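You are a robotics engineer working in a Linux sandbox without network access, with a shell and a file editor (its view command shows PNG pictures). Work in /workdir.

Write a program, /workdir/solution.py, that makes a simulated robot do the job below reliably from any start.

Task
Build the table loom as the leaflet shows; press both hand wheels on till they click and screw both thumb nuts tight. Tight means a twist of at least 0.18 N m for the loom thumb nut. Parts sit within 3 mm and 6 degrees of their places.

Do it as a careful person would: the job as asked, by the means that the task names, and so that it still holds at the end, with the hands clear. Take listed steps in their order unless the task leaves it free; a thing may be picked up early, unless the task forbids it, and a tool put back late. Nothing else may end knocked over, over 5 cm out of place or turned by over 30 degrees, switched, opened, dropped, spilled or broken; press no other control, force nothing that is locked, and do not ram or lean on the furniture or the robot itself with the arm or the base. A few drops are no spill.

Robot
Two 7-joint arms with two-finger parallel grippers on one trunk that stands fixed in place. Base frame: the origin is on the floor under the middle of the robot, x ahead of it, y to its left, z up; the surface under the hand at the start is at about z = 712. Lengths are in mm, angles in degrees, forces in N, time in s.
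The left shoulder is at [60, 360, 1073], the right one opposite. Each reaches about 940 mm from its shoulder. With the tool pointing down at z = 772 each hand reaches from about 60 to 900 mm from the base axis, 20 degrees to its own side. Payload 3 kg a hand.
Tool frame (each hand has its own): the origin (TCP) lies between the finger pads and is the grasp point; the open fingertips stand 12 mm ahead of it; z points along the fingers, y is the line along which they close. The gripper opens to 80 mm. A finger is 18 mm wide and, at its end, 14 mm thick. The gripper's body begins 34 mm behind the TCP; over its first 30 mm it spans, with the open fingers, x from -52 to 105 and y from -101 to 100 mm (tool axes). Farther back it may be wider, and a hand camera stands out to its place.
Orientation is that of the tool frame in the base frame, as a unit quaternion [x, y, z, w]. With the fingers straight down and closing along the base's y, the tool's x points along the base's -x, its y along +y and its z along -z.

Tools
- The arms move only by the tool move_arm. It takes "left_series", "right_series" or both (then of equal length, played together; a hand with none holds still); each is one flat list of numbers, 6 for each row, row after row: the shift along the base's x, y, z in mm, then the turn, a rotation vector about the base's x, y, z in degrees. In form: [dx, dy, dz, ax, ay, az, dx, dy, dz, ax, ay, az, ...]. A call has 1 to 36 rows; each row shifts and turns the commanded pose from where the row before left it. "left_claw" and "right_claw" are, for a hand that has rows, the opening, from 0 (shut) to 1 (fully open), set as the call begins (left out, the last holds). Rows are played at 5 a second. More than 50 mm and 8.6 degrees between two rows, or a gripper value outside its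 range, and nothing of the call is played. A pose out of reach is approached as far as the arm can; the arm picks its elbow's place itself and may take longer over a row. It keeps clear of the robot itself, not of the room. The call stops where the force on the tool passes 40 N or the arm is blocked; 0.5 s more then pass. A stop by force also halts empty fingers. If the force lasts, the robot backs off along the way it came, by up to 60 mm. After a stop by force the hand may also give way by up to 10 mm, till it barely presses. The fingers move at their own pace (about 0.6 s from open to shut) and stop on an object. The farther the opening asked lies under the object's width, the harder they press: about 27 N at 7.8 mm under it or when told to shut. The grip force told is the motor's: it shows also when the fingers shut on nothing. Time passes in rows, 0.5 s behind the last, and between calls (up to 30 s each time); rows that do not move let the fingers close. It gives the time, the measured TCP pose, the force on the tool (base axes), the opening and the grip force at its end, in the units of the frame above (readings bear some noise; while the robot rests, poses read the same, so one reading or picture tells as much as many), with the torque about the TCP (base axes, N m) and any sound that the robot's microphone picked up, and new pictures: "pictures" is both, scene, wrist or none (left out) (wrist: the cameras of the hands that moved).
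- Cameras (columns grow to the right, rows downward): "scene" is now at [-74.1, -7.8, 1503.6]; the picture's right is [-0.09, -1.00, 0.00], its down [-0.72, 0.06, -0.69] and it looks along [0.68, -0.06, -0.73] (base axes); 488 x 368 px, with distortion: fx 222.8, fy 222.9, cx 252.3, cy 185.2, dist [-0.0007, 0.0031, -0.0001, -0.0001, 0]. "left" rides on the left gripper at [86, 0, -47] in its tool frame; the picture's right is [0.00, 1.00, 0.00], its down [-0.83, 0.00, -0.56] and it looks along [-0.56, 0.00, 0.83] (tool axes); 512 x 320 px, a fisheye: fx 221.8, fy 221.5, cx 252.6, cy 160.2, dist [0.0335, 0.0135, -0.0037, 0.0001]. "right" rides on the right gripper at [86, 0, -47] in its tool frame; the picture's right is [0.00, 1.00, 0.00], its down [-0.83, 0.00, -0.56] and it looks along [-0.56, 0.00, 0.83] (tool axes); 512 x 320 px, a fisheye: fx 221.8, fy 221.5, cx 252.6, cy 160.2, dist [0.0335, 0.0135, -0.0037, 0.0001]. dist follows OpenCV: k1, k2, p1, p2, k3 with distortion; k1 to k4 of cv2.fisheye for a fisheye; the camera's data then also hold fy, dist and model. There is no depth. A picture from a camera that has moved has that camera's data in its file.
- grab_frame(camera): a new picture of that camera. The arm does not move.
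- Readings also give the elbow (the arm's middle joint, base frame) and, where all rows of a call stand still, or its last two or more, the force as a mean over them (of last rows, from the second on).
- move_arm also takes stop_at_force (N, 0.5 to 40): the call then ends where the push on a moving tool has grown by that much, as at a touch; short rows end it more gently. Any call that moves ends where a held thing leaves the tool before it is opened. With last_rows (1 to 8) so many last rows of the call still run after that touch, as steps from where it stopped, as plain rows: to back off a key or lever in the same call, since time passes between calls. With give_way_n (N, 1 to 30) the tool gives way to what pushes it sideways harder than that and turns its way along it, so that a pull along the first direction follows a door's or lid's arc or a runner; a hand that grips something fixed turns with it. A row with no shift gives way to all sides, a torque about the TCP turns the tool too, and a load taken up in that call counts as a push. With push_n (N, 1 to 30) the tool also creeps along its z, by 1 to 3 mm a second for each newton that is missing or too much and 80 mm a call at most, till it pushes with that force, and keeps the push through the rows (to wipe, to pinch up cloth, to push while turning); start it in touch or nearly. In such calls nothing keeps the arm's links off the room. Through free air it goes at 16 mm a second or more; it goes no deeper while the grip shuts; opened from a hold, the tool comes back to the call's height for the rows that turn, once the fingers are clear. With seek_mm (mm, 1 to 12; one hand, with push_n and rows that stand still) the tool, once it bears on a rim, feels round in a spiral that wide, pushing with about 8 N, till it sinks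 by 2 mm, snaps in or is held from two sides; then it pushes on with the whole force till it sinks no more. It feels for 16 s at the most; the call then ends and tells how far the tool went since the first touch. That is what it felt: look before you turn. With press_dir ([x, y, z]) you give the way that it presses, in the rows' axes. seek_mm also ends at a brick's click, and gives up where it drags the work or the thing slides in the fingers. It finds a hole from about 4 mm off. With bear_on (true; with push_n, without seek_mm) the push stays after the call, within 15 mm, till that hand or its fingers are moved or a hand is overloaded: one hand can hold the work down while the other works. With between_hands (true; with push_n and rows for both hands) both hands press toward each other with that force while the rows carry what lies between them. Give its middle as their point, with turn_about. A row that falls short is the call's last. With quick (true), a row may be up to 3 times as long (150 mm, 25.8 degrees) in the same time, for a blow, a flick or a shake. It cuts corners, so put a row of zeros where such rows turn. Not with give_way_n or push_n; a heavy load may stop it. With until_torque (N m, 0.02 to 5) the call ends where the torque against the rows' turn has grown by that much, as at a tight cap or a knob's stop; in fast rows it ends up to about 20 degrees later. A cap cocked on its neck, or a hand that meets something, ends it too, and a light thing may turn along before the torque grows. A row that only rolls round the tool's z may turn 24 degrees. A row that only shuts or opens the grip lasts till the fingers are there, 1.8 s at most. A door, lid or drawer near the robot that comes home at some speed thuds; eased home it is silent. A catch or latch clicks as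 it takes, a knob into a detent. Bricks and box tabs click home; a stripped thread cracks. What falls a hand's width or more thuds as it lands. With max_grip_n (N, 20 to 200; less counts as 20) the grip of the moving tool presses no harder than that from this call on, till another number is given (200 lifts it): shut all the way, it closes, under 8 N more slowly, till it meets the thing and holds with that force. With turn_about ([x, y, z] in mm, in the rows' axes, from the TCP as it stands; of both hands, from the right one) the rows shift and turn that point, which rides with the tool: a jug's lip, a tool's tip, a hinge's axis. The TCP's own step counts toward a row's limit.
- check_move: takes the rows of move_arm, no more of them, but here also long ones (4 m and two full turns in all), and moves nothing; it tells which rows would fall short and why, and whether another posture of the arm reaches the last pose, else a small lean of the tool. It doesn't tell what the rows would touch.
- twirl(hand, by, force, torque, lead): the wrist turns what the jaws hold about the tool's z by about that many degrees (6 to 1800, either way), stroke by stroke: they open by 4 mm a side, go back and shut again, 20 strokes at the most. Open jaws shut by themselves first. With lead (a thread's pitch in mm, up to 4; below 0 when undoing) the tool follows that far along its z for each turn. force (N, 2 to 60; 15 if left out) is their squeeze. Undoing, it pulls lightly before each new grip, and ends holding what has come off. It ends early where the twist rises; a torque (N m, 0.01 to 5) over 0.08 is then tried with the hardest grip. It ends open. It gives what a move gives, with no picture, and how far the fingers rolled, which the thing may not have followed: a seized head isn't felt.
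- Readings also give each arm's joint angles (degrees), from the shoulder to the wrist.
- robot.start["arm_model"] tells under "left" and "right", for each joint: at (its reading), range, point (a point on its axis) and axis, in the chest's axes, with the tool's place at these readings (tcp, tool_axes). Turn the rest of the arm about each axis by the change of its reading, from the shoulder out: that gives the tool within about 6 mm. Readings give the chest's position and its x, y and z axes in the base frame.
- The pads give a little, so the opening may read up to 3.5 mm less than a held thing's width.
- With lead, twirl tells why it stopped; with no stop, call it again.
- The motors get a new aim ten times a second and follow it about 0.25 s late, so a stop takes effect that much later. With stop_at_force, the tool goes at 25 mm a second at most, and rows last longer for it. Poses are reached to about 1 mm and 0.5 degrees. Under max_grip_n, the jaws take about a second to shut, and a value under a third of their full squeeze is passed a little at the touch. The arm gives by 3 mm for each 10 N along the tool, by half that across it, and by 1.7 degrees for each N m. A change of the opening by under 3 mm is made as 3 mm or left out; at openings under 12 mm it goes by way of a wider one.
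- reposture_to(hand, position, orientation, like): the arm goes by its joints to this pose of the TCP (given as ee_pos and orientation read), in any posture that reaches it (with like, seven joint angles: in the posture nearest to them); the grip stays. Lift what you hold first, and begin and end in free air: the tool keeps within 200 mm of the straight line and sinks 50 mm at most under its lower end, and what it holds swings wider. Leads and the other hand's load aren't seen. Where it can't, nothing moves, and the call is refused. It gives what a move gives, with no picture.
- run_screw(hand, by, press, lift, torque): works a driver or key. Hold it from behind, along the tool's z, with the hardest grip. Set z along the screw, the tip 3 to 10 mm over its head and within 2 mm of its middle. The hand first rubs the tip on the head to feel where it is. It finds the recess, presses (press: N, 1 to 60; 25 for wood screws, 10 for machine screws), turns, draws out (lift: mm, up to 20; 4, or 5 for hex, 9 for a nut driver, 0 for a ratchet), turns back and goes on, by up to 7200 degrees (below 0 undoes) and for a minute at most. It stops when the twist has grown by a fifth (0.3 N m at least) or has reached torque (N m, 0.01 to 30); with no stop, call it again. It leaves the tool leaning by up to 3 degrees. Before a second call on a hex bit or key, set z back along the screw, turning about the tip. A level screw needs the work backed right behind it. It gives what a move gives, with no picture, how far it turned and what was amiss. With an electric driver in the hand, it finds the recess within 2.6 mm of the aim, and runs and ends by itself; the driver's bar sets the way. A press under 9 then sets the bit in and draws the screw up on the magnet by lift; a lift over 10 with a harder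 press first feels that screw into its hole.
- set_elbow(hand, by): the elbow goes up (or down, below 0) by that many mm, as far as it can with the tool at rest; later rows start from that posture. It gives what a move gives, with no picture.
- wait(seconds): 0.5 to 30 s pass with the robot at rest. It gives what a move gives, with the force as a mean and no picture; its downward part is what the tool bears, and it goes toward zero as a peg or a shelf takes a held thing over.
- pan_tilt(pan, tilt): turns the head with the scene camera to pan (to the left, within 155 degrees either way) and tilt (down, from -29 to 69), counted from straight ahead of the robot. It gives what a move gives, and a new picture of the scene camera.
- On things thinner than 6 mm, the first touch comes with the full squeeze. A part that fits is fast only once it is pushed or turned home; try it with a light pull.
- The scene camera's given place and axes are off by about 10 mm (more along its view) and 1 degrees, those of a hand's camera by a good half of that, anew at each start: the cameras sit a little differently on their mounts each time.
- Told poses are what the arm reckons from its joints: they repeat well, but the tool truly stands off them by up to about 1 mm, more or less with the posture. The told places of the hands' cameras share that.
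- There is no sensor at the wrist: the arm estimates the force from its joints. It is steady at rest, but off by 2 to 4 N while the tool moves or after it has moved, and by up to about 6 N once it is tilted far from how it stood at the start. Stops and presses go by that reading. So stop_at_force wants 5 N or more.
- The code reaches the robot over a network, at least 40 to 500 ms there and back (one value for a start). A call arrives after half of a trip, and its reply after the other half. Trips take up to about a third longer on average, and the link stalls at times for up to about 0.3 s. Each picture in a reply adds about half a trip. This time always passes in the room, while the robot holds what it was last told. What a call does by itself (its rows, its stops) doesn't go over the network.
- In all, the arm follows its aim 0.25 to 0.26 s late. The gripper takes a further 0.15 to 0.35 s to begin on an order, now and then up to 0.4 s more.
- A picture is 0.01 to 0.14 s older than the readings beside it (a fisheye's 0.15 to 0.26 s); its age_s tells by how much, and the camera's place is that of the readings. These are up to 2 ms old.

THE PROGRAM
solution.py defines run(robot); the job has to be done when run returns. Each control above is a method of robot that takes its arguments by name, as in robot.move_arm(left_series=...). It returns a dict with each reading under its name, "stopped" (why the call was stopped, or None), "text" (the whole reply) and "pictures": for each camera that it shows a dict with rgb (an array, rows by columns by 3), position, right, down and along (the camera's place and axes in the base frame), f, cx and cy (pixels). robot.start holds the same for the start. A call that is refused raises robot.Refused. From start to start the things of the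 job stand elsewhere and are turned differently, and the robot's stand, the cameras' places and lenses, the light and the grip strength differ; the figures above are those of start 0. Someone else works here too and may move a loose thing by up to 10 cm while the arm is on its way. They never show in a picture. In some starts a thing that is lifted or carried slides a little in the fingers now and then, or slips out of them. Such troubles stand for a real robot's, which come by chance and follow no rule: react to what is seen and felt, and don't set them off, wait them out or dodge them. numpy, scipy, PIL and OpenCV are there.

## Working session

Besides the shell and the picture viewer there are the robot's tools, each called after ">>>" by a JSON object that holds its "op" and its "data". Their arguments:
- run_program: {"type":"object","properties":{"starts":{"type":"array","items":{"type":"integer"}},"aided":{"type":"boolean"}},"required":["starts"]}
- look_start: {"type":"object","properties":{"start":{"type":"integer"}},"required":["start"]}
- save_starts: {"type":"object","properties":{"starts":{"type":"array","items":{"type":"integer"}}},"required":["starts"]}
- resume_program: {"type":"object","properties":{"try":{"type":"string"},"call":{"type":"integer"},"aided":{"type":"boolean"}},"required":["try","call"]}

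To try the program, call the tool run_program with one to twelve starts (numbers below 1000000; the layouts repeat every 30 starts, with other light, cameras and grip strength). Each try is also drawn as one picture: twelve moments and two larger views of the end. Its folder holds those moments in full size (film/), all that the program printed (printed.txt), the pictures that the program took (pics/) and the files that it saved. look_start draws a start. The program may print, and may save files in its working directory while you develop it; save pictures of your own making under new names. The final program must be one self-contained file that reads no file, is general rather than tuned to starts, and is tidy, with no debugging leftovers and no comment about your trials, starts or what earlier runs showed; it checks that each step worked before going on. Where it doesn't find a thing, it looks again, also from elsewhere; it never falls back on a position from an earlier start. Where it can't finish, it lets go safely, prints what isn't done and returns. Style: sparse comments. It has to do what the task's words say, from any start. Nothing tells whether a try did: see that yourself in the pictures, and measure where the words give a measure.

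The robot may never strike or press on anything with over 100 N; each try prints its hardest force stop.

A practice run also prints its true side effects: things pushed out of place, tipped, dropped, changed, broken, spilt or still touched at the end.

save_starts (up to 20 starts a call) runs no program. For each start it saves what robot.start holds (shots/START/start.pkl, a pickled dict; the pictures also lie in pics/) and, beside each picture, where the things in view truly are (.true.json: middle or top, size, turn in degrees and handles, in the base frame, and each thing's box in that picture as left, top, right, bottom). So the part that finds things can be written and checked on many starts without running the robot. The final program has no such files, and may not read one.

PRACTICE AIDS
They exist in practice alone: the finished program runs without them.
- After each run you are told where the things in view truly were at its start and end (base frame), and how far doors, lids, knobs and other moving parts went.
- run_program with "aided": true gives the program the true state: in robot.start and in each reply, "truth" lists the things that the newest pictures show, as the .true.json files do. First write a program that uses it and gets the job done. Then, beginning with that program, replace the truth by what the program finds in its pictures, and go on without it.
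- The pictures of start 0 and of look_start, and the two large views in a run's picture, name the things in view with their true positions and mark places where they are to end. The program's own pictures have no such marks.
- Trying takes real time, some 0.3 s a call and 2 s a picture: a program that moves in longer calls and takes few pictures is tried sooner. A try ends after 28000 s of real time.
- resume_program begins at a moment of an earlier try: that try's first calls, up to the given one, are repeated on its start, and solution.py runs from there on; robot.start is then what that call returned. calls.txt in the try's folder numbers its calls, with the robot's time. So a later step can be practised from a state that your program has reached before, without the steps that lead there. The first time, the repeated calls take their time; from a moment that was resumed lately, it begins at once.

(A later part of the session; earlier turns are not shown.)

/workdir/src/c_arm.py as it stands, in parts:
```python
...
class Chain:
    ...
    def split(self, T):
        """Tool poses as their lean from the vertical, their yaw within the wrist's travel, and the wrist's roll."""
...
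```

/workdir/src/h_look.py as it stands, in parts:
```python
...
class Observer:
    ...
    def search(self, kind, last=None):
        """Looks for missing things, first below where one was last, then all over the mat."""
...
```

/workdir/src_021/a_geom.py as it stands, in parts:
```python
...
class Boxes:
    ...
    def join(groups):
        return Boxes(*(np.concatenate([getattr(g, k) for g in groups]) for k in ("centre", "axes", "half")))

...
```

```bash
cd /workdir && cat dev/log.py dev/am.py dev/ed.py S L dev/ev.py dev/ld.py
```

```text
# ================================================================ dev harness
import pickle, time, traceback
np.set_printoptions(precision=1,suppress=True,linewidth=200,sign=' ')
class D: n=0; truth={}; now=[]; snaps=[]; B=None; depth=0; f=None; quiet=0; states={}
def log(*a):
    if D.f is None: D.f=open('log.txt','w')
    D.f.write('%4d %6.1f '%(D.n,D.B.link.state['time'] if D.B else 0)+' '*D.depth+' '.join(str(x) for x in a)+'\n'); D.f.flush()
def f1(v): return '['+' '.join('%.1f'%x for x in np.ravel(v))+']'
def kitp(p): return f1(apply(inv(D.B.scene.kit),p))
def terr(th):
    nm={'wheel':'hand wheel'}.get(th.kind,th.kind)
    T=[t for t in D.now if nm in t['name']]
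    if not T: return ''
    t=min(T,key=lambda t:norm(t['centre']-th.middle))
    return 'TRUE err'+f1(th.middle-t['centre'])+' yaw %.1f/%d tilt %.1f/%d'%(heading(th.pose[:3,0])%180,t['yaw']%180,angle(th.pose[:3,2],Z),t['tilt'])
_call=Link.call
def call(self,control,**k):
    D.n+=1
    r=_call(self,control,**k)
    if control=='grab_frame': D.now=r.get('truth') or []
    extra=[l for l in r.get('text','').split('\n') if l and not l.startswith(('time','left_','right_','chest','head','left joint','right joint','stops so far','picture','truth'))]
    if control!='grab_frame':
        h=k.get('hand') or ('left' if 'left_series' in k else 'right')
        if extra or 'stop_at_force' in k or D.verbose:
            log('.',control,h[0],f1(r[h+'_ee_pos']),'F',f1(r[h+'_wrist_force']),'T',r[h+'_ft_torque'][2],'w',r[h+'_width'],' | '.join(extra).replace("the force on the tool changed by as much as was asked; the commanded pose now lies on the row's line, as far along as the tool got",'touch')[:260])
    return r
Link.call=call; D.verbose=False
def state():
    B=D.B; s=B.scene
    return dict(kit=s.kit,parts=[(t.kind,t.pose,t.sure,t.handled) for t in s.parts],room=[(t.kind,t.pose,t.shape.pieces) for t in s.room],
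        seats=[(s.parts.index(x.part) if x.part else None,x.done,x.pose.copy()) for x in s.seats],lost=[(t.kind,t.pose) for t in s.lost],
        arms=[(a.offset,a.cast,s.parts.index(a.load) if a.load else None,a.hold,a.pose,a.width) for a in B.arms])
def restore(B,S):
    s=B.scene; s.move_kit(S['kit']@inv(s.kit)); s.parts=[]
    for k,p,su,h in S['parts']: t=Thing(k,np.array(p)); t.sure=su; t.handled=h; s.parts.append(t)
    s.room=[Thing(k,p,Shape(pc,500 if k=='table' else 50)) for k,p,pc in S['room']]; s.lost=[Thing(*x) for x in S['lost']]
    for x,(i,d,p) in zip(s.seats,S['seats']): x.part=None if i is None else s.parts[i]; x.done=d; x.pose=p; x.fast=d and x.kind in('wheel','nut')
    for a,(o,c,l,h,_,w) in zip(B.arms,S['arms']): a.offset=o; a.cast=c; a.load=None if l is None else s.parts[l]; a.hold=a.first_hold=h; a.gripped=w
_snap=Arm.snap
def snap(self):
    v=_snap(self); v.n=D.n; D.snaps.append(dict(n=D.n,arm=self.name,truth=D.now,state=state())); return v
Arm.snap=snap
def show(x):
    if isinstance(x,Thing): return x.kind+kitp(x.middle)
    if isinstance(x,Arm): return x.name
    if isinstance(x,Move): return 'move'
    if isinstance(x,View): return 'v%d'%x.n
    if isinstance(x,np.ndarray): return f1(x[:3,3]) if x.shape==(4,4) else f1(x)
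    if isinstance(x,list): return '('+','.join(show(y) for y in x[:4])+')'
    if isinstance(x,float): return '%.2f'%x
    return str(x)
def wrap(cls,name,before=True,after=None,verbose=False):
    f=getattr(cls,name,None)
    if f is None: return
    def g(self,*a,**k):
        if before: log(name,*[show(x) for x in a],*(['%s=%s'%(q,show(x)) for q,x in k.items()]))
        D.depth+=1; v=D.verbose; D.verbose=v or verbose
        try: r=f(self,*a,**k)
        finally: D.depth-=1; D.verbose=v
        if after: log(name,'->',after(self,r,*a))
        return r
    setattr(cls,name,g)
def descr(sc,m,th,*a):
    if not m: return 'NONE'
    A=th.pose@m.reach; B=sc.kit@m.goal@m.hold; c=m.arm.chain
    return '%s c%.1f w%d o%d pick(l%d y%d m%d) put(l%d y%d m%d) hold%s %s'%(m.arm.name[0],m.cost,m.width,m.opening,leaning(A),c.split(A)[1],c.solve([A])[1][0],leaning(B),c.split(B)[1],c.solve([B])[1][0],f1(m.hold[:3,3]),m.seat or ('stage',m.goal[:3,3].round().tolist(),round(angle(m.goal[:3,2],Z))))
for n in 'survey search grasp put slide_heddles straighten carry review set_down jiggle slide'.split(): wrap(Builder,n)
wrap(Builder,'press',verbose=True); wrap(Builder,'tighten'); wrap(Builder,'twist',after=lambda s,r,*a:r,verbose=True)
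wrap(Builder,'inspect',after=lambda s,r,t,*a:show(t)+' up'+f1(t.pose[2,:3])+terr(t))
wrap(Builder,'lower',False,lambda s,r,a,g,e,x:str(r)+' miss'+f1(step(g,a.pose@inv(a.hold)))+('' if r else ' !!'))
wrap(Builder,'shows_seated',False,lambda s,r,*a:str(r[0])+('' if r[0] else ' !!'))
_ms=Arm.misses
def misses(self,goal):
    r=_ms(self,goal)
    if r and norm(step(self.aim,goal))<1: log('!! misses',self.name,f1(step(goal,self.pose)),f1(self.reading('joint angles')))
    return r
Arm.misses=misses
wrap(Builder,'discover',False,lambda s,r,k,*a:' '.join(show(t) for t in s.scene.parts if t.kind==k))
wrap(Scene,'plan',False,descr)
_un=Builder.unwind
def unwind(self,arm):
    q=arm.reading('joint angles'); p=arm.chain.solve([arm.pose])[0][0]
    if np.abs(q-p).max()>45 or arm.cramped: log('wound',arm.name,arm.cramped,q.round().tolist(),p.round().tolist())
    return _un(self,arm)
Builder.unwind=unwind
_g=Builder.gauge
def gauge(self,arm,near):
    D.quiet+=1; D.marks=[]; h=arm.hold
    try: r=_g(self,arm,near)
    finally: D.quiet-=1
    log('gauge',arm.load.kind,'v%d'%D.n,'marks',' '.join('%.2f'%m for m in D.marks),f1(step(inv(h),inv(arm.hold))),'' if r else 'MOVED','SLID'*bool(arm.slid),terr(arm.load.at(arm.pose@inv(arm.hold))))
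    return r
Builder.gauge=gauge; D.marks=[]
_hi=home_in
def home_in(views,thing,others):
    D.quiet+=1
    try: r=_hi(views,thing,others)
    finally: D.quiet-=1
    if r[0]>.55: log('home_in',show(views),show(thing),show(r[1]),'mark %.2f'%r[0],terr(r[1]))
    return r
_adv=Builder.advance
def advance(self,seat):
    log('=====',seat,'cpu %.0f'%time.process_time()); D.states[D.n]=state()
    if STOP and STOP in str(seat): raise KeyboardInterrupt
    return _adv(self,seat)
Builder.advance=advance
_tr=Trouble.__init__
def tinit(self,*a): _tr(self,*a); log('!! TROUBLE',*a)
Trouble.__init__=tinit
_track=track
def track(views,thing,others,spread,tries=400,frame=None):
    r=_track(views,thing,others,spread,tries,frame)
    D.marks.append(r[1])
    if not D.quiet:
        F=shift(thing.middle) if frame is None else frame
        log('track',thing.kind,show(views),'mark %.2f'%r[1],f1(step(np.eye(4),inv(F)@r[0].pose@inv(thing.pose)@F)),terr(r[0]))
    return r
_ident=identify
def identify(kind,spot,views,*a,**k):
    D.quiet+=1
    try: r=_ident(kind,spot,views,*a,**k)
    finally: D.quiet-=1
    if r: log('identify',show(views),show(r[0][1]),'mark %.2f rival %.2f'%(r[0][0],max([m for m,t in r if not alike(t,r[0][1])],default=0)),'up',f1(r[0][1].pose[2,:3]))
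    return r
_mk=Scene.move_kit
def move_kit(self,move):
    K=self.kit; _mk(self,move)
    if D.B: log('kit',f1(self.kit[:3,3]),'yaw %.2f'%heading(self.kit[:3,0]),'by',f1(step(K,self.kit)[:3]))
Scene.move_kit=move_kit
_init=Builder.__init__
def init(self,robot):
    if RESUME: robot.start.setdefault('arm_model',AM)
    _init(self,robot); D.B=self
    if RESUME:
        import base64
        D.n,S=pickle.loads(base64.b64decode(RESUME)); restore(self,S); self.survey=lambda:None
Builder.__init__=init
_run=run
def run(robot):
    try: _run(robot)
    except KeyboardInterrupt: pass
    except Exception: log(traceback.format_exc()); print(traceback.format_exc()[-600:])
    finally:
        log('END cpu %.0f'%time.process_time()); pickle.dump((D.snaps,D.states),open('snaps.pkl','wb'))
AM={'left': {'at': [12.68, 0.67, 5.46, 127.46, -0.08, 51.87, 18.15], 'range': [[-164.0, 164.0], [-99.0, 99.0], [-164.0, 164.0], [6.0, 174.0], [-164.0, 164.0], [-33.0, 179.0], [-209.0, 119.0]], 'point': [[60.0, 360.0, 0.0], [60.0, 360.0, 0.0], [63.6, 359.2, 316.0], [142.0, 333.5, 315.0], [477.4, 223.5, 142.9], [477.4, 223.5, 142.9], [561.0, 196.0, 35.9]], 'axis': [[0.0, 0.0, -1.0], [0.2194, 0.9756, 0.0], [-0.0113, 0.0025, -0.9999], [0.3112, 0.9503, -0.0011], [-0.7474, 0.2455, 0.6173], [0.312, 0.9501, 0.0], [-0.0001, 0.0001, 1.0]], 'slides': [False, False, False, False, False, False, False], 'tcp': [561.0, 196.0, -64.1], 'tool_axes': [[-1.0, 0.0005, -0.0001], [0.0005, 1.0, -0.0001], [0.0001, -0.0001, -1.0]]}, 'right': {'at': [6.22, -12.81, 6.97, 134.81, 1.84, 57.91, 12.02], 'range': [[-164.0, 164.0], [-99.0, 99.0], [-164.0, 164.0], [6.0, 174.0], [-164.0, 164.0], [-33.0, 179.0], [-209.0, 119.0]], 'point': [[60.0, -360.0, 0.0], [60.0, -360.0, 0.0], [-9.7, -367.6, 308.1], [68.6, -349.0, 326.3], [429.1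, -269.3, 192.2], [429.1, -269.3, 192.2], [515.2, -250.9, 85.2]], 'axis': [[0.0, 0.0, 1.0], [-0.1084, 0.9941, 0.0], [-0.2204, -0.024, 0.9751], [-0.2252, 0.9739, -0.0269], [0.8286, 0.177, -0.5311], [-0.2087, 0.978, 0.0002], [0.0, 0.0002, -1.0]], 'slides': [False, False, False, False, False, False, False], 'tcp': [515.2, -250.9, -14.8], 'tool_axes': [[-1.0, -0.0004, 0.0], [-0.0004, 1.0, 0.0002], [0.0, 0.0002, -1.0]]}}
def sub(f,a,b,n=1):
    s=open(f).read(); assert s.count(a)>=1,(f,a); open(f,'w').write(s.replace(a,b) if n==0 else s.replace(a,b,n))
def between(f,a,b,new):
    s=open(f).read(); i=s.index(a); j=s.index(b,i) if b else len(s); open(f,'w').write(s[:i]+new+s[j:])
A,B,C,D,E,F,G,H,I=sorted(__import__('glob').glob('/workdir/src/*.py'))[:9]; LOG='/workdir/dev/log.py'
#!/bin/bash
# S run-prefix : notable events
for d in /workdir/runs/$1*; do echo "== $(basename $d) $(tail -1 $d/log.txt | tr -s ' ')"; grep -E '!!|SLID|jiggle|search|straighten|reposture|left the|Traceback' $d/log.txt | sed 's/^ *\([0-9]*\) *[0-9.]* */\1 /; s/-0\.0\b/0/g; s/\([ []\)0\.0\b/\10/g; s/move_arm //' | cut -c1-${W:-150} | head -${N:-12}; done
#!/bin/bash
# L run from to [grep -v pattern]
awk -v a=$2 -v b=$3 '$1>=a && $1<=b' /workdir/runs/$1/log.txt | grep -v "${4:-zzzz}" | grep -v "${K:-kit \[}" | sed 's/^ *\([0-9]*\) *[0-9.]* */\1 /; s/-0\.0\b/0/g; s/\([ []\)0\.0\b/\10/g; s/move_arm //; s/stopped in row [0-9]* ([a-z]* hand): //; s/ T [-0-9.]* w/ w/; s/; the commanded pose is now the measured one//; s/([a-z ,]* key)$//; s/ cpu [0-9]*//; s/hand out of reach, approached as far as the arm can/OOR/; s/ (1 is at the shoulder)//' | cut -c1-${W:-190}
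# true moves of things that are not held: ev.py RUN [from to]
exec(open('/workdir/dev/ld.py').read())
d=sys.argv[1]; a,b=map(int,sys.argv[2:4]) if len(sys.argv)>2 else (0,9999)
S=pickle.load(open(f'runs/{d}/snaps.pkl','rb'))[0]; K=truekit(int(d.split('start')[1]))[:3,3]; seen=[]
for x in S:
    st=x['state']; held=[apply(P@inv(h),SHAPES[st['parts'][l][0]].middle) for o,c,l,h,P,w in st['arms'] if l is not None]
    hk=[st['parts'][l][0] for o,c,l,h,P,w in st['arms'] if l is not None]; out=[]
    for t in x['truth']:
        c=np.array(t['centre'])
        if held and hk[0] in t['name'] and norm(c-held[0])<30: continue
        if not any(n==t['name'] and norm(c-p)<3.1 and abs(ti-t['tilt'])<4 for n,p,ti in seen):
            seen.append((t['name'],c,t['tilt']))
            if x['n']>36: out.append('%s%s t%d'%(t['name'].split()[-1],(c-K).astype(int).tolist(),t['tilt']))
    if out and a<=x['n']<=b: print(x['n'],'; '.join(out).replace(', ',','),end=' | ')
print()
import os,glob,pickle,time,sys; os.chdir('/workdir')
for f in sorted(glob.glob('src/*.py'))+['dev/am.py']: exec(compile(open(f).read(),f,'exec'))
np.set_printoptions(precision=2,suppress=True,linewidth=170)
def save(n,im): cv2.imwrite(n,np.ascontiguousarray(im[...,::-1]))
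def tile(ims,cols):
    w=max(i.shape[1] for i in ims);h=max(i.shape[0] for i in ims); r=(len(ims)+cols-1)//cols
    o=np.zeros((h*r,w*cols,3),np.uint8)
    for k,i in enumerate(ims): o[(k//cols)*h:(k//cols)*h+i.shape[0],(k%cols)*w:(k%cols)*w+i.shape[1]]=i
    return o
def spose(s):
    st=s['state']; n=s['cam']; T=shift(st[n+'_ee_pos']); T[:3,:3]=Rotation.from_quat(st[n+'_orientation']).as_matrix(); return T
def mkview(s,offset=np.eye(4),cast=np.zeros(3)): return View(s,offset,cast,fingers(spose(s),s['state'][s['cam']+'_width']))
def draw(v,things,others=(),sc=2,gamma=.75,most=4000):
    im=cv2.resize((255*(v.image/255.)**gamma).astype(np.uint8),None,fx=sc,fy=sc,interpolation=cv2.INTER_CUBIC)
    if things:
        e=Edges(v,things,others,most)
        for u,r in zip((e.pixel+.5)*sc,e.rim):
            if sc>2: cv2.circle(im,(int(u[0]),int(u[1])),1,(0,255,0) if r else (255,0,255),-1)
            else: im[int(u[1]),int(u[0])]=(0,255,0) if r else (255,0,255)
    return im
def crop(v,things,others=(),sc=4,r=45,c=None):
    im=draw(v,things,others,sc); u=(v.project(things[0].middle if c is None else c)+.5)*sc
    return cv2.getRectSubPix(im,(2*r*sc,2*r*sc),(round(float(u[0]))-.5,round(float(u[1]))-.5))[::-1,::-1]
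I=np.eye(4)
def kitthings(K): return [t.at(K@t.pose) for t in [Thing('mat',I,MAT),Thing('base',I,BASE)]+[Thing('holder',I,h) for h in HOLDERS]+[Thing(k,T) for k,T in NESTS]]
def survey14(n):
    d=f'runs/014_start{n}'; cal=pickle.load(open('dev/cal14.pkl','rb')); S=pickle.load(open(d+'/shots.pkl','rb')); V=[]
    for h in('left','right'):
        v=[mkview(s,cal[d,h][0]) for s in S if s['cam']==h]; c=colour_cast(v)
        for x in v: x.cast=c
        V+=v
    tr=list({(t['name'],tuple(t['centre'])):t for s in S[1:] for t in s['truth']}.values())
    return V,stepped(cal[d,'left'][1],step(cal[d,'left'][1],cal[d,'right'][1])/2),tr
N14=(0,1,2,3,4,5,9,13,15,18,20,25)
class FakeRobot:
    def __init__(s,n): s.start=pickle.load(open(f'shots/{n}/start.pkl','rb'))
def mkarms(n=0):
    L=Link(FakeRobot(n)); return [Arm(L,'left'),Arm(L,'right')]
def desc(m,th,sc):
    if not m: return 'NONE'
    A=th.pose@m.reach; B=sc.kit@m.goal@m.hold; c=m.arm.chain
    return '%s c%.1f w%d o%d pick(l%d y%d m%d) put(l%d y%d m%d) hold%s %s'%(m.arm.name[0],m.cost,m.width,m.opening,leaning(A),c.split(A)[1],c.solve([A])[1][0],leaning(B),c.split(B)[1],c.solve([B])[1][0],m.hold[:3,3].round(),m.seat or ('stage',m.goal[:3,3].round().tolist(),round(angle(m.goal[:3,2],Z))))
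import json
class Run:
    def __init__(s,d):
        s.d='runs/'+d; s.S={x['n']:x for x in pickle.load(open(s.d+'/snaps.pkl','rb'))[0]}; s.start=int(d.split('start')[1])
        P=sorted(glob.glob(s.d+'/pics/*.png'),key=lambda f:int(os.path.basename(f).split('_')[0])); P=[p for p in P if 'scene' not in p and not os.path.basename(p).startswith('000')]
        s.P=dict(zip(sorted(s.S),P[len(P)-len(s.S):]))
    def view(s,n):
        x=s.S[n]; p=json.load(open(s.P[n][:-3]+'json')); p['rgb']=cv2.imread(s.P[n])[...,::-1]
        o,c,l,h,T,w=x['state']['arms'][x['arm']=='right']; v=View(p,o,c,fingers(T,w)); v.n=n; v.tool=T; v.width=w; v.arm=x['arm']; return v
    def scene(s,n):
        S=s.S[n]['state']; sc=Scene(S['kit'],mkarms(s.start%30)); sc.parts=[]
        for k,p,su,h in S['parts']: t=Thing(k,p); t.sure=su; t.handled=h; sc.parts.append(t)
        sc.room=[Thing(k,p,Shape(pc,500 if k=='table' else 50)) for k,p,pc in S['room']]
        for x,(i,d,p) in zip(sc.seats,S['seats']): x.part=None if i is None else sc.parts[i]; x.done=d; x.pose=p
        for a,(o,c,l,h,T,w) in zip(sc.arms,S['arms']):
            a.offset=o; a.cast=c; a.load=None if l is None else sc.parts[l]; a.hold=h; a.aim=T
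            if a.load: a.load.pose=T@inv(h)
        sc.arm=sc.arms[s.S[n]['arm']=='right']; return sc
def truekit(n): return shift(715,-110-{4:100,13:100,21:100,23:50}.get(n%30,0),732)
def survey20(d):
    R=Run(d); N=sorted(R.S); n1=N[16]; S=R.S[n1]['state']; V=[]
    for n in N[:16]:
        x=R.S[n]; p=json.load(open(R.P[n][:-3]+'json')); p['rgb']=cv2.imread(R.P[n])[...,::-1]
        k=x['arm']=='right'; o,c=S['arms'][k][:2]; T,w=x['state']['arms'][k][4:]; v=View(p,o,c,fingers(T,w)); v.n=n; V.append(v)
    return V,S['kit'],R
```

```bash
cd /workdir && export OMP_NUM_THREADS=1 OPENBLAS_NUM_THREADS=1; for s in 64 71 75; do echo == $s; grep -E '=====|tighten|twist ->' runs/024_start$s/log.txt | tail -22 | sed 's/^ *\([0-9]*\) *[0-9.]* */\1 /; s/ cpu.*//' | tr '\n' ';'; echo; n=$(grep -E '===== bar' runs/024_start$s/log.txt | head -1 | awk '{print $1}'); python3 dev/ev.py 024_start$s $n 9999; done; ls runs/024_start71 runs/024_start71/film
```

```text
== 64
455 tighten far nut;515 twist -> False;547 twist -> False;583 twist -> False;619 twist -> False;659 twist -> False;680 twist -> True;683 ===== near nut;712 ===== near nut;712 tighten near nut;756 twist -> False;788 twist -> False;820 twist -> False;860 twist -> False;892 twist -> False;928 twist -> False;964 twist -> False;1000 twist -> False;1036 twist -> False;1052 twist -> True;1055 ===== shuttle;1068 ===== shuttle;
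414 heddle[2,-16,59] t0 | 432 bar[2,0,107] t0 | 683 key[61,-96,56] t22 | 712 nut[-58,0,124] t0 | 1055 key[-58,100,51] t0; nut[-59,0,118] t0 | 1070 shuttle[-92,-182,-6] t0 | 1118 shuttle[3,0,115] t0 | 
== 71
563 ===== right rod;568 ===== right rod;594 ===== blue heddle;612 ===== yellow heddle;631 ===== bar;649 ===== far nut;672 ===== far nut;672 tighten far nut;712 twist -> False;748 twist -> False;780 twist -> False;816 twist -> False;860 twist -> False;896 twist -> False;923 twist -> True;926 ===== near nut;946 ===== near nut;946 tighten near nut;990 twist -> False;1058 twist -> False;1073 twist -> True;1076 ===== shuttle;
631 heddle[-11,-17,59] t0 | 649 bar[-11,-2,107] t0 | 672 nut[48,-4,124] t0 | 926 nut[48,-3,118] t0 | 1076 beam[-16,100,30] t90; key[22,70,13] t180; key[-107,58,-1] t90; wheel[-90,102,30] t90 | 1099 shuttle[-13,-1,115] t0 | 
== 75
558 twist -> False;590 twist -> False;630 twist -> False;662 twist -> False;694 twist -> False;726 twist -> False;758 twist -> False;794 twist -> False;830 twist -> False;844 twist -> True;847 ===== near nut;867 ===== near nut;867 tighten near nut;903 twist -> False;935 twist -> False;971 twist -> False;1007 twist -> False;1063 twist -> False;1099 twist -> False;1116 twist -> True;1119 ===== shuttle;1244 ===== shuttle;
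414 heddle[2,-16,59] t0 | 432 bar[2,0,107] t0 | 867 nut[-58,-1,124] t0 | 1119 key[-58,103,56] t22; nut[-58,0,118] t0 | 1159 wheel[-78,100,30] t90 | 1246 shuttle[-167,7,-1] t14 | 1272 shuttle[3,0,115] t0 | 
runs/024_start71:
calls.txt
film
film.png
log.txt
pics
printed.txt
snaps.pkl
solution.py

runs/024_start71/film:
00_0s.png
01_43s.png
02_128s.png
03_215s.png
04_295s.png
05_470s.png
06_655s.png
07_1002s.png
08_1171s.png
09_1367s.png
10_1690s.png
11_1884s.png
```

```bash
cd /workdir && export OMP_NUM_THREADS=1 OPENBLAS_NUM_THREADS=1; cat dev/t19.py; for d in runs/02[1-4]_start*; do n=$(grep -c 'twist -> True' $d/log.txt); [ $n -gt 0 ] && echo "$d tight $n false $(grep -c 'twist -> False' $d/log.txt) moved $(grep -c MOVED $d/log.txt) lost $(grep -c 'TROUBLE lost' $d/log.txt)"; done
```

```text
import sys,pickle,glob,numpy as np
exec(open('/workdir/dev/ld.py').read())
for d in sys.argv[1:]:
    S=pickle.load(open(f'/workdir/runs/{d}/snaps.pkl','rb'))[0]
    out=[];prev=None;cnt=0
    for x in S:
        st=x['state']; k=0 if x['arm']=='left' else 1
        o,c,l,h,P,w=st['arms'][k]
        if l is None: prev=None; continue
        kind=st['parts'][l][0]; mid=apply(P@inv(h),SHAPES[kind].middle)
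        T=[t for t in x['truth'] if {'wheel':'hand wheel'}.get(kind,kind) in t['name']]
        if not T: continue
        t=min(T,key=lambda t:norm(t['centre']-mid))
        if norm(t['centre']-mid)>50: continue
        tm=apply(inv(P),t['centre'])
        ref=apply(inv(h),SHAPES[kind].middle) if prev is None else prev
        cnt+=prev is None
        if norm(tm-ref)>2.5: out.append('%d %s%s %s'%(x['n'],kind,'*' if prev is None else '',np.round(tm-ref,1)))
        prev=tm
    print(d,cnt,' | '.join(out))
runs/021_start33 tight 2 false 5 moved 4 lost 0
runs/023_start31 tight 2 false 11 moved 0 lost 0
runs/023_start46 tight 2 false 10 moved 1 lost 0
runs/023_start60 tight 2 false 13 moved 3 lost 0
runs/024_start64 tight 2 false 14 moved 2 lost 1
runs/024_start65 tight 2 false 10 moved 0 lost 0
runs/024_start66 tight 2 false 17 moved 0 lost 2
runs/024_start68 tight 2 false 8 moved 0 lost 0
runs/024_start69 tight 2 false 11 moved 0 lost 1
runs/024_start71 tight 2 false 8 moved 14 lost 1
runs/024_start73 tight 2 false 2 moved 0 lost 1
runs/024_start75 tight 2 false 17 moved 0 lost 1grep: runs/022_start46/log.txt: No such file or directory
bash: [: -gt: unary operator expected
```

```bash
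cd /workdir && W=170 ./L 024_start71 946 1076 | awk 'NR<=14 || (NR>36 && NR<50) || NR>66' | cut -c1-150; sed -n 1055,1068p runs/024_start71/calls.txt
```

```text
946 track nut (v946) mark 1.50 [0.1 0 0 0.5 1.9 0] TRUE err[-119.2 4.0 6.5] yaw 177.9/32 tilt 2.0/0
946 track nut (v946) mark 1.51 [-0.2 0 0.2 0.8 3.2 -0.1] TRUE err[-119.4 4.1 6.7] yaw 177.9/32 tilt 3.2/0
946 shows_seated -> True
946 ===== near nut
946 tighten near nut
948 track nut (v948) mark 1.58 [0.1 -0.2 -0.3 -0.4 0.1 0] TRUE err[-119.2 3.4 5.7] yaw 177.9/32 tilt 0.2/0
950 . r [643.6 -108.6 859.0] F [1.4 -1.6 0.3] w 38.4 
960 . r [643.5 -108.9 858.3] F [2.4 -1.1 -1.4] w 25.1 the torque grew by the amount asked
962 twist right 0.34
963 . r [643.7 -109.4 859.7] F [0.2 0 -0.6] w 23.6 
964 . r [643.8 -109.5 859.7] F [0.6 0.6 -1.0] w 23.6 
965 . r [643.8 -109.6 859.7] F [1.2 -1.7 -1.5] w 23.6 
966 . r [643.9 -109.6 859.7] F [0.1 -2.1 -0.2] w 23.6 
967 . r [644.0 -109.7 859.7] F [-0.3 0.4 -0.6] w 23.6 
990 . r [643.8 -109.1 859.8] F [0.6 1.4 -0.7] w 33.5 
990 twist -> False
1028 . r [643.9 -109.4 859.2] F [3.1 0 0.9] w 25.2 the torque grew by the amount asked
1030 twist right 0.35
1031 . r [644.2 -109.4 860.3] F [0.9 -0.2 -1.2] w 24.8 
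1032 . r [644.2 -109.5 860.3] F [0.7 0.3 -1.3] w 24.8 
1033 . r [644.2 -109.5 860.3] F [0.4 -1.5 -0.2] w 24.8 
1034 . r [644.2 -109.6 860.3] F [1.3 -0.3 -0.4] w 24.8 
1035 . r [644.2 -109.6 860.3] F [0.9 -0.5 -0.8] w 24.8 
1036 . r [644.2 -109.7 860.3] F [1.1 0.3 -1.3] w 24.8 
1037 . r [644.2 -109.7 860.3] F [0.7 0.3 -0.4] w 24.8 
1038 . r [644.2 -109.8 860.3] F [2.0 -1.0 -0.5] w 24.8 
1039 . r [644.2 -109.8 860.3] F [1.0 -2.8 0.6] w 24.8 
1057 . r [643.9 -109.9 860.3] F [1.4 -1.4 -0.8] w 33.8 
1058 . r [643.5 -109.3 860.4] F [0.5 -1.7 -0.2] w 33.8 
1058 twist -> False
1064 . r [644.3 -109.7 860.5] F [2.2 -0.7 -2.4] w 23.6 the torque grew by the amount asked
1066 twist right 0.34
1067 . r [643.5 -109.4 859.3] F [0.1 2.6 -3.2] w 24.4 
1068 . r [643.5 -109.4 859.3] F [0.4 1.4 -0.8] w 24.4 
1069 . r [643.4 -109.4 859.3] F [0.1 0.2 -0.6] w 24.4 
1070 . r [643.4 -109.4 859.3] F [0.5 -1.0 -1.8] w 24.4 
1071 . r [643.4 -109.4 859.3] F [0.5 -1.0 -0.7] w 24.4 
1072 . r [643.4 -109.5 859.3] F [0.6 -0.5 -0.6] w 34.4 
1073 . r [643.1 -109.7 859.5] F [0.2 -1.2 -3.2] w 34.4 
1073 twist -> True
1076 track nut (v1076) mark 1.73 [0.1 -0.2 -0.2 0.3 -0.4 0] TRUE err[-119.6 4.0 -0.7] yaw 178.2/32 tilt 0.8/0
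1076 track nut (v1076) mark 1.71 [0.1 -0.2 -0.3 0.6 -0.6 0.8] TRUE err[-119.6 4.0 -0.8] yaw 178.9/32 tilt 1.1/0
1076 shows_seated -> True
1076 ===== shuttle
1076 carry shuttle[-181.9 -113.7 -6.2] (shuttle)
1076 inspect shuttle[-181.9 -113.7 -6.2]
1076 wound right False [-19.0, 38.0, 47.0, 107.0, -35.0, 51.0, -103.0] [23.0, 27.0, 0, 108.0, 0, 44.0, -125.0]
1055 1803.0 s move_arm
1056 1804.0 s move_arm
1057 1805.6 s move_arm
1058 1808.1 s move_arm
1059 1809.8 s move_arm
1060 1814.2 s move_arm
1061 1815.6 s move_arm
1062 1819.9 s move_arm
1063 1821.5 s move_arm
1064 1825.9 s move_arm
1065 1827.3 s move_arm
1066 1830.0 s move_arm
1067 1831.7 s move_arm
1068 1832.6 s move_arm
```

```bash
cd /workdir && python3 -c "
import cv2,numpy as np
a=[cv2.imread('runs/024_start71/film/'+f) for f in ('09_1367s.png','10_1690s.png','11_1884s.png')]
print(a[0].shape)
cv2.imwrite('tmp/a.png',np.hstack(a))
"; awk '$2>1685 && $2<1695' runs/024_start71/calls.txt | head -3; python3 dev/ev.py 024_start74 400 4000; grep -E '=====|tighten|twist ->' runs/024_start74/log.txt | sed 's/^ *\([0-9]*\) *[0-9.]* */\1 /; s/ cpu.*//; s/twist -> //' | sed -n 18,60p | tr '\n' ';'
```

```text
(400, 640, 3)
999 1685.2 s move_arm
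1000 1690.0 s move_arm
1001 1691.6 s move_arm
471 rod[2,-61,42] t90 | 488 heddle[1,18,59] t0 | 507 heddle[2,-15,59] t0 | 525 bar[2,1,107] t0 | 540 nut[-167,-218,-8] t180 | 566 nut[65,-3,125] t134 | 590 nut[63,3,125] t155 | 949 nut[63,2,118] t180 | 1169 key[62,98,55] t18 | 1964 nut[61,-1,118] t180 | 2267 key[61,99,51] t0 | 3136 rod[2,61,42] t90 | 
507 ===== bar;525 ===== far nut;538 ===== far nut;570 ===== far nut;594 ===== far nut;594 tighten far nut;630 False;666 False;702 False;742 False;778 False;814 False;862 False;914 False;946 False;953 ===== far nut;953 tighten far nut;1002 False;1038 False;1094 False;1134 False;1173 ===== far nut;1173 tighten far nut;1249 False;1281 False;1325 False;1361 False;1401 False;1433 False;1448 ===== far nut;1448 tighten far nut;1512 False;1544 False;1588 False;1648 False;1680 False;1693 ===== far nut;1693 tighten far nut;1737 False;1785 False;1833 False;1873 False;1917 False;
```

View /workdir/tmp/a.png

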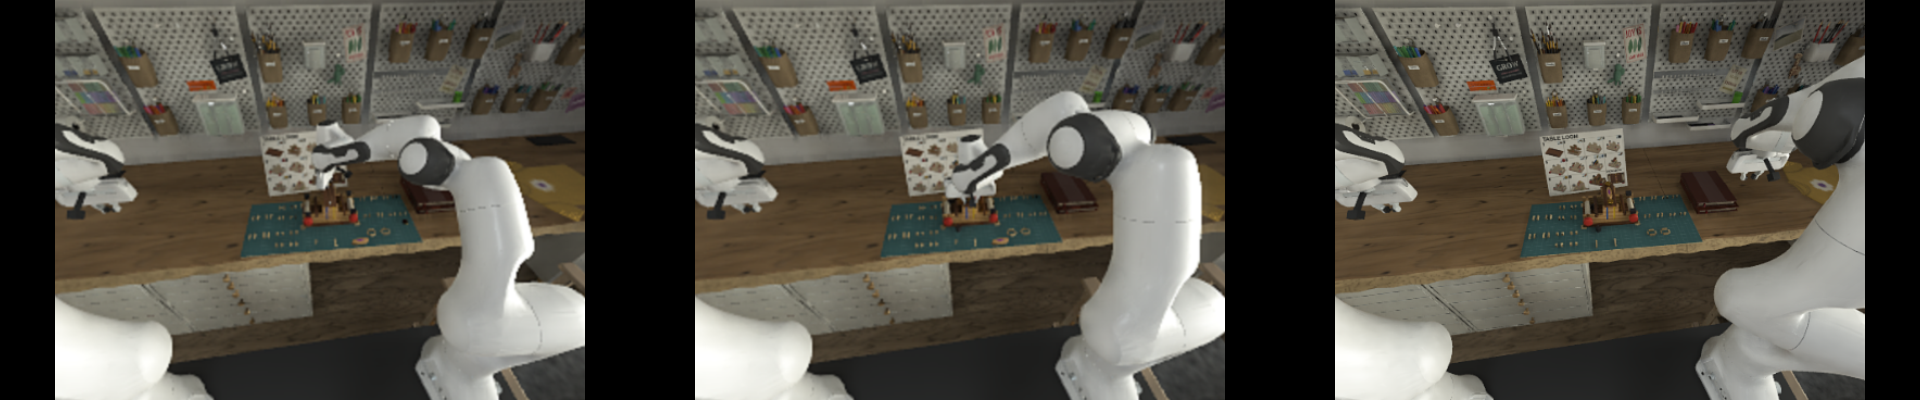

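```bash
cd /workdir && python3 -c "
import cv2,numpy as np
a=[cv2.resize(cv2.imread('runs/024_start71/film/'+f)[170:250,280:380],None,fx=5,fy=5,interpolation=cv2.INTER_CUBIC) for f in ('09_1367s.png','10_1690s.png','11_1884s.png')]
cv2.imwrite('tmp/a.png',(255*(np.hstack(a)/255.)**.7).astype('uint8'))
"; awk '$1>=946 && $1<=1000' runs/024_start71/log.txt | sed 's/^ *\([0-9]*\) *\([0-9.]*\) */\1 \2 /; s/move_arm //' | cut -c1-120 | sed -n '7,10p;15,40p'; grep -h heard runs/024_start{64,71,74,75}/log.txt | sed 's/.*heard/heard/' | sort | uniq -c
```

```text
948 1588.7 kit [703.8 -111.1 731.6] yaw -2.13 by [-0.1 -0.5 -0.5]
948 1588.7 track nut (v948) mark 1.58 [0.1 -0.2 -0.3 -0.4 0.1 -0.0] TRUE err[-119.2 3.4 5.7] yaw 177.9/32 tilt 0.2/0
950 1593.3 . r [643.6 -108.6 859.0] F [1.4 -1.6 0.3] T 0.42 w 38.4 
960 1625.1 . r [643.5 -108.9 858.3] F [2.4 -1.1 -1.4] T 0.29 w 25.1 stopped in row 9 (right hand): the torque grew by th
966 1633.0 . r [643.9 -109.6 859.7] F [0.1 -2.1 -0.2] T 0.26 w 23.6 
967 1633.9 . r [644.0 -109.7 859.7] F [-0.3 0.4 -0.6] T 0.31 w 23.6 
968 1634.8 . r [644.0 -109.8 859.7] F [0.3 0.0 -0.7] T 0.34 w 23.6 
969 1635.8 . r [643.6 -109.5 859.7] F [1.1 -2.2 -0.5] T 0.35 w 23.6 
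970 1636.7 . r [643.7 -109.6 859.7] F [0.4 -0.1 -0.7] T 0.36 w 23.6 
971 1637.6 . r [643.7 -109.6 859.7] F [1.5 -1.1 -0.5] T 0.46 w 23.6 
972 1638.5 . r [643.7 -109.7 859.7] F [0.2 0.9 -1.4] T 0.45 w 23.6 
973 1639.4 . r [643.9 -109.7 859.7] F [0.1 -1.6 -2.0] T 0.44 w 23.6 
974 1640.4 . r [643.9 -109.7 859.7] F [0.0 -1.2 -2.1] T 0.39 w 23.6 
975 1641.3 . r [644.3 -109.7 859.8] F [-0.6 -2.2 -0.4] T 0.42 w 23.6 
976 1642.2 . r [644.0 -109.7 859.8] F [-0.4 -1.2 -0.6] T 0.39 w 23.6 
977 1643.2 . r [644.0 -109.8 859.8] F [1.6 -1.3 -1.9] T 0.43 w 23.6 
978 1644.1 . r [644.2 -109.8 859.8] F [0.0 -3.8 -0.1] T 0.41 w 23.6 
979 1645.0 . r [644.1 -109.8 859.8] F [0.1 -4.7 1.4] T 0.39 w 23.6 
980 1646.0 . r [644.0 -109.8 859.8] F [-0.9 -4.5 0.8] T 0.38 w 23.6 
981 1646.9 . r [644.3 -109.8 859.8] F [-0.5 -3.6 -0.5] T 0.4 w 23.6 
982 1647.8 . r [644.3 -109.8 859.9] F [0.8 -3.6 -0.3] T 0.37 w 23.6 
983 1648.8 . r [644.4 -109.8 859.9] F [-0.1 -3.9 -0.7] T 0.3 w 23.6 
984 1649.8 . r [643.9 -109.9 859.8] F [0.6 -3.7 -2.9] T 0.38 w 23.6 
985 1650.7 . r [644.2 -109.8 859.9] F [1.4 -3.1 -2.1] T 0.35 w 23.6 
986 1651.6 . r [644.2 -109.9 859.8] F [0.3 -3.3 -2.2] T 0.33 w 23.6 
987 1652.5 . r [644.2 -109.9 859.8] F [0.2 -4.3 -2.3] T 0.37 w 23.6 
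988 1653.5 . r [644.1 -109.8 859.8] F [0.3 -5.0 -2.1] T 0.38 w 23.6 
989 1654.8 . r [643.9 -109.4 860.0] F [2.1 -1.7 -1.6] T 0.34 w 33.5 
990 1657.3 . r [643.8 -109.1 859.8] F [0.6 1.4 -0.7] T 0.33 w 33.5 
990 1657.3 twist -> False
      8 heard: snap
      1 heard: thud | stopped in row 14 (right hand): the held thing left the tool; the commanded pose is now the measured one
```

View /workdir/tmp/a.png

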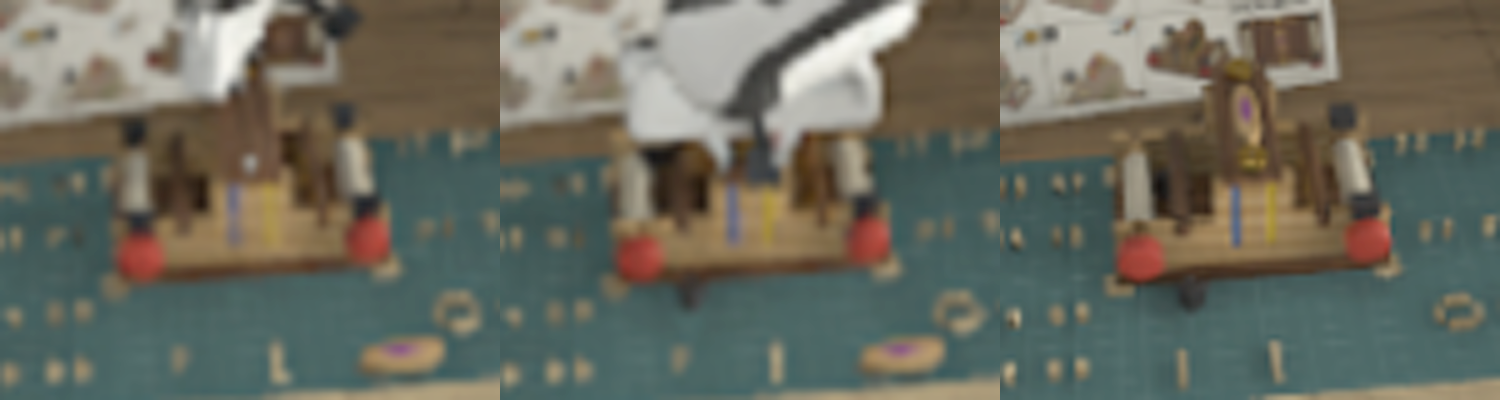

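```bash
cd /workdir && cat > dev/t23.py <<'E'
import re,glob
for f in sorted(glob.glob('runs/02[1-9]_start*/log.txt')):
    out=[];on=False
    for l in open(f):
        m=re.match(r'\s*(\d+)\s+[\d.]+\s+(.*)',l)
        if not m: continue
        n,s=int(m[1]),m[2]
        if s.startswith('tighten'): on=True;n0=None;deg=0
        elif on and n0 is None and s.startswith('. '): n0=n
        elif on and 'torque grew' in s:
            deg+=(n-n0-2)//4*150+int(re.search(r'row (\d+)',s)[1])*8.33
        elif on and s.startswith('twist ->'):
            if 'True' in s: out.append('%d+%d'%(deg,(n-nt-3)*3)); on=False
            else: deg+=75; n0=n
        elif on and s.startswith('twist'): nt=n
    if out: print(f.split('/')[1],out)
E
python3 dev/t23.py; cat dev/t20.py; for s in 64 66 69 71 73; do grep -B3 'TROUBLE lost' runs/024_start$s/log.txt | grep -v 'kit \[' | tail -3| cut -c1-130; done
```

```text
021_start33 ['2224+63', '2233+21']
023_start31 ['2191+39', '2283+6']
023_start46 ['2258+33', '2308+42']
023_start60 ['2391+24', '2324+21']
024_start64 ['2241+42', '2224+27']
024_start65 ['2224+18', '2291+15']
024_start66 ['2124+72', '1874+75']
024_start68 ['2258+18', '2224+30']
024_start69 ['2224+27', '2308+36']
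024_start71 ['2249+36', '2199+12']
024_start73 ['2183+33', '2149+51']
024_start75 ['2291+21', '2308+18']
exec(open('/workdir/dev/ld.py').read())
# first gauge of each carry: hypotheses against the truth
out=[]
for d in sys.argv[2:]:
    R=Run(d); prev=False
    for n in sorted(R.S):
        x=R.S[n]; st=x['state']; o,c,l,h,P,w=st['arms'][x['arm']=='right']
        first=l is not None and not prev; prev=l is not None
        if not first: continue
        sc=R.scene(n); v=R.view(n); th=sc.arm.load
        T=[t for t in x['truth'] if {'wheel':'hand wheel'}.get(th.kind,th.kind) in t['name']]
        t=min(T,key=lambda t:norm(t['centre']-th.middle)) if T else None
        row=[]
        for spread in ((1, 0.4, 0.7, 0.4, 1.5, 0.4), (2, 0.4, 5, 0.4, 1, 0.4), (4, 0.4, 4, 0.4, 9, 0.4)):
            f=Fit([v],[th],sc.screens(),P,spread,800); s=th.at(f.move@th.pose)
            row.append((f.support+f.score,f.outline,f.step,(s.middle-t['centre'])@P[:3,:3] if t else np.zeros(3)))
        out.append((d,n,th.kind,row))
pickle.dump(out,open(sys.argv[1],'wb'))
1066 1566.8  put right [0.0 0.0 115.0] [0.0 0.0 12.0]
1068 1572.0   . move_arm r [630.7 -377.5 899.7] F [-0.9 1.5 0.2] T 0.26 w 0.0 heard: thud | stopped in row 14 (right hand): the he
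1068 1572.0   !! TROUBLE lost the shuttle
 490 1012.2   . move_arm r [528.8 -280.1 735.9] F [1.9 0.3 0.5] T -0.12 w 40.0 
 492 1015.6  . move_arm r [529.2 -280.2 760.5] F [1.4 -0.2 0.0] T -0.33 w 0.0 stopped in row 5 (right hand): the held thing left t
 492 1015.6  !! TROUBLE lost the nut
 767 1206.8  put right [-60.0 0.0 124.5] [0.0 0.0 11.0]
 768 1208.4   . move_arm r [637.4 -313.7 817.2] F [-0.6 -1.4 -0.5] T 0.15 w 0.0 stopped in row 5 (right hand): the held thing left
 768 1208.4   !! TROUBLE lost the nut
 566  997.8   track rod (v566) mark 0.35 [0.7 0.3 -0.1 0.3 -1.2 -6.8] TRUE err[-1.1 2.0 0.9] yaw 171.7/67 tilt 3.4/90
 568 1002.0   track rod (v566,v568) mark 0.75 [0.8 -1.3 -1.2 0.7 10.0 -11.3] TRUE err[-1.1 0.3 -1.0] yaw 167.0/67 tilt 7.9/90
 568 1002.0   !! TROUBLE lost the rod
 130  236.0   track key (v128,v130) mark 0.11 [-2.2 -3.1 0.1 2.4 -0.9 -0.0] TRUE err[-13.4 53.1 1.1] yaw 4.5/38 tilt 2.6/0
 130  236.0   identify (v128,v130) key[-148.7 254.6 -5.5] mark 0.18 rival 0.17 up [0.0 1.0 -0.0]
 130  236.0   !! TROUBLE lost the key
```

```bash
cd /workdir && cat > dev/t24.py <<'E'
import re,sys,glob
# torque above rest in the last twist of each nut
for f in sorted(glob.glob('runs/%s*/log.txt'%sys.argv[1])):
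    for l in open(f):
        m=re.match(r'\s*(\d+)\s+[\d.]+\s+(.*)',l)
        if not m: continue
        s=m[2]
        if re.match('twist (left|right)',s): rest=float(s.split()[2]); T=[]
        elif s.startswith('twist -> True'): print(f.split('/')[1][4:],' '.join('%d'%round(100*(t-rest)) for t in T[-12:]))
        elif s.startswith('. ') and 'T' in dir(): T.append(float(re.search(r' T (\S+)',s)[1]))
E
python3 dev/t24.py 024; cat runs/024_start66/printed.txt | tail -20 | cut -c1-600; python3 dev/t19.py 024_start{64,65,66,68,69,71,73,74,75} | cut -c1-300
```

```text
start64 17 18 9 15 24 25 31 25 43 57 10 -9
start64 3 18 18 45 23 10 24 27 39 36 14 8
start65 -12 13 14 14 20 28 40 -3 -13
start65 -13 7 21 26 37 34 2 2
start66 7 3 -4 8 3 9 17 20 49 32 11 15
start66 7 18 18 10 -3 17 8 17 30 40 40 16
start68 0 -2 -2 6 14 29 32 5 3
start68 -4 0 -9 -8 8 12 21 23 35 31 -2 14
start69 1 -11 -7 -19 6 29 20 28 45 43 -8 -6
start69 11 -3 2 -4 -7 13 39 28 43 45 10 9
start71 11 8 5 3 1 1 11 20 32 36 0 -7
start71 5 27 23 29 38 3 6
start73 7 -6 -11 -18 6 14 7 20 29 29 4 3
start73 16 16 10 9 9 -1 -1 24 34 39 0 13
start75 -11 13 27 29 24 23 35 33 4 1
start75 -12 -2 -11 1 11 28 31 2 -5
Setback: lost the key.
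Setback: no way to take the key.
Setback: no way to take the key.
Setback: lost the nut.
The loom is built.
024_start64 17 172 key* [ 1.  -0.6  3.8] | 252 wheel* [2.  0.4 1.8] | 1086 shuttle* [-0.1  0.5  3.6]
024_start65 19 320 wheel* [ 2.5 -0.1  0.6] | 376 rod* [ 1.2 -0.3  2.5]
024_start66 18 158 key* [ 4.3  0.4 -0.8] | 266 key* [ 2.3 -0.8  1.8] | 1218 shuttle* [0.6 0.2 2.5]
024_start68 19 191 key* [ 1. -1.  3.] | 403 yellow heddle* [-1.  -0.3  2.9] | 422 bar* [-1.3  0.1  3. ]
024_start69 20 70 key* [ 0.7 -0.2  2.9] | 207 key* [ 2.8 -0.1  1.5] | 233 key* [ 0.2 -0.1  2.7] | 251 key* [1.3 0.1 2.4] | 330 wheel* [1.8 0.1 2.2] | 387 rod* [-0.1 -0.   3.1] | 406 rod* [ 0.3 -0.2  3.6] | 426 blue heddle* [-0.3  0.1  3.3] | 446 yellow heddle [-0.2  1.   4.1] | 477 bar* [0.3 0.2 2.6
024_start71 20 287 beam* [ 2.5  0.7 -0.9] | 367 key* [ 4.4 -1.6  0.4] | 384 key* [ 0.8 -1.2 -4.1] | 403 wheel* [ 2.4 -0.6 -1.1] | 520 rod* [-0.6 -0.   5.7] | 1092 shuttle* [-0.1 -0.  -2.7]
024_start73 17 707 shuttle* [ 2.6 -0.2 -0.2]
024_start74 18 52 shuttle* [0.2 0.  3.3] | 89 side* [3.  0.3 1.4] | 173 key* [0.2 0.6 2.6] | 230 wheel* [ 2.  -0.3  2.5] | 329 rod* [0.5 0.1 3.5] | 348 rod* [ 0.7 -0.   3.1] | 454 rod* [ 0.5 -0.4  3.3] | 582 nut* [-2.3 -0.4 -1.7]
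024_start75 18 94 side* [1.  0.5 2.8] | 175 key* [-0.6  0.2  2.7] | 197 key* [-0.8 -0.   3. ] | 252 wheel* [2.2 0.6 2. ] | 1134 shuttle* [-0.2 -0.4  5.8] | 1262 shuttle* [ 0.8 -0.2  2.6]
```

```bash
cd /workdir && cat > dev/t25.py <<'E'
import re,sys,glob,numpy as np
D=[];S=[];A=[];G=[]
for f in sorted(glob.glob('runs/02[34]*/log.txt')):
    d=[];a=[]
    for l in open(f):
        m=re.match(r'\s*(\d+)\s+[\d.]+\s+(.*)',l)
        if not m: continue
        s=m[2]
        if re.match('twist (left|right)',s): rest=float(s.split()[2]); T=[]
        elif s.startswith('twist -> False'): d.append(T[-3]-T[-2]); S.append(np.array(T[:-2])-rest); a+=list(S[-1])
        elif s.startswith('. ') and 'T' in dir(): T.append(float(re.search(r' T (\S+)',s)[1]))
    if d: print(f.split('/')[1],len(d),'drop %.2f+-%.3f'%(np.mean(d),np.std(d)),'level %.2f+-%.3f'%(np.mean(a),np.std(a)))
    D+=d
S=np.array(S); print(np.std(D),np.max(D)); print([round(np.corrcoef(S[:,:-k].ravel(),S[:,k:].ravel())[0,1],2) for k in range(1,9)], S.mean(0).round(2))
print('mean of 5:',np.std(np.lib.stride_tricks.sliding_window_view(S,5,1).mean(2)),np.max(np.lib.stride_tricks.sliding_window_view(S,5,1).mean(2)))
E
python3 dev/t25.py
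```

```text
023_start31 11 drop 0.02+-0.040 level 0.00+-0.090
023_start46 10 drop 0.02+-0.062 level 0.06+-0.078
023_start60 13 drop 0.04+-0.076 level 0.01+-0.077
024_start64 14 drop -0.03+-0.078 level 0.01+-0.093
024_start65 10 drop -0.01+-0.049 level -0.02+-0.089
024_start66 17 drop 0.02+-0.046 level -0.01+-0.109
024_start68 8 drop 0.02+-0.018 level 0.00+-0.072
024_start69 11 drop 0.06+-0.124 level 0.02+-0.090
024_start71 8 drop 0.00+-0.028 level 0.04+-0.074
024_start73 2 drop -0.01+-0.020 level -0.04+-0.053
024_start74 57 drop 0.00+-0.021 level 0.01+-0.085
024_start75 17 drop 0.01+-0.012 level 0.02+-0.105
0.05616418322956105 0.36
[np.float64(0.43), np.float64(0.31), np.float64(0.26), np.float64(0.22), np.float64(0.22), np.float64(0.19), np.float64(0.15), np.float64(0.15)] [0.   0.02 0.02 0.01 0.01 0.01 0.02 0.02 0.01 0.01 0.01 0.01 0.01 0.01
 0.01 0.01 0.01 0.01 0.02 0.01 0.   0.   0.   0.01 0.01 0.02]
mean of 5: 0.062119125961636545 0.304
```

```bash
cd /workdir && grep -il crack runs/*/printed.txt runs/*/log.txt runs/*/calls.txt 2>/dev/null; grep -h -i -m3 -B4 crack runs/*/printed.txt | cut -c1-220 | head -20; cat > dev/t26.py <<'E'
import re,sys,glob
# side insertions: true offset of the held side from the true base before each lower
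exec(open('/workdir/dev/ld.py').read())
for f in sorted(glob.glob('runs/%s*/snaps.pkl'%sys.argv[1])):
    d=f.split('/')[1]; S={x['n']:x for x in pickle.load(open(f,'rb'))[0]}; out=[]; last=None
    for l in open(f'runs/{d}/log.txt'):
        m=re.match(r'\s*(\d+)\s+[\d.]+\s+(.*)',l)
        if not m: continue
        s=m[2]
        if s.startswith('put'): first=s.endswith('17.0]')
        if s.startswith('gauge'): last=int(m[1]) if 'side' in s else None
        if s.startswith('jiggle') and last: jig=1
        if s.startswith('put'): jig=0; n0=None
        if s.startswith('. ') and last and n0 is None: n0=last
        if s.startswith('lower') and last and first:
            first=False; x=S[n0]; T=[t for t in x['truth'] if 'side' in t['name']]; B=[t for t in x['truth'] if 'base' in t['name']]
            if not B or not T: continue
            t=max(T,key=lambda t:t['centre'][2]); e=np.array(t['centre'])-B[0]['centre']; e[0]-=60*np.sign(e[0])
            out.append('x%.1f y%.1f %s%s'%(e[0],e[1],'J'*jig,s.split()[2][0]))
    print(d,out)
E
python3 dev/t26.py '02[0134]' | tr '\n' ' '
```

```text
020_start0 [] 020_start1 [] 020_start10 [] 020_start12 [] 020_start14 [] 020_start17 [] 020_start3 [] 020_start4 [] 021_start30 [] 021_start31 [] 021_start32 [] 021_start33 [] 021_start39 [] 021_start40 [] 021_start41 [] 021_start46 [] 023_start31 [] 023_start46 [] 023_start60 [] 024_start62 [] 024_start64 [] 024_start65 [] 024_start66 [] 024_start67 [] 024_start68 [] 024_start69 [] 024_start71 [] 024_start73 [] 024_start74 [] 024_start75 [] 024_start90 [] 
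```

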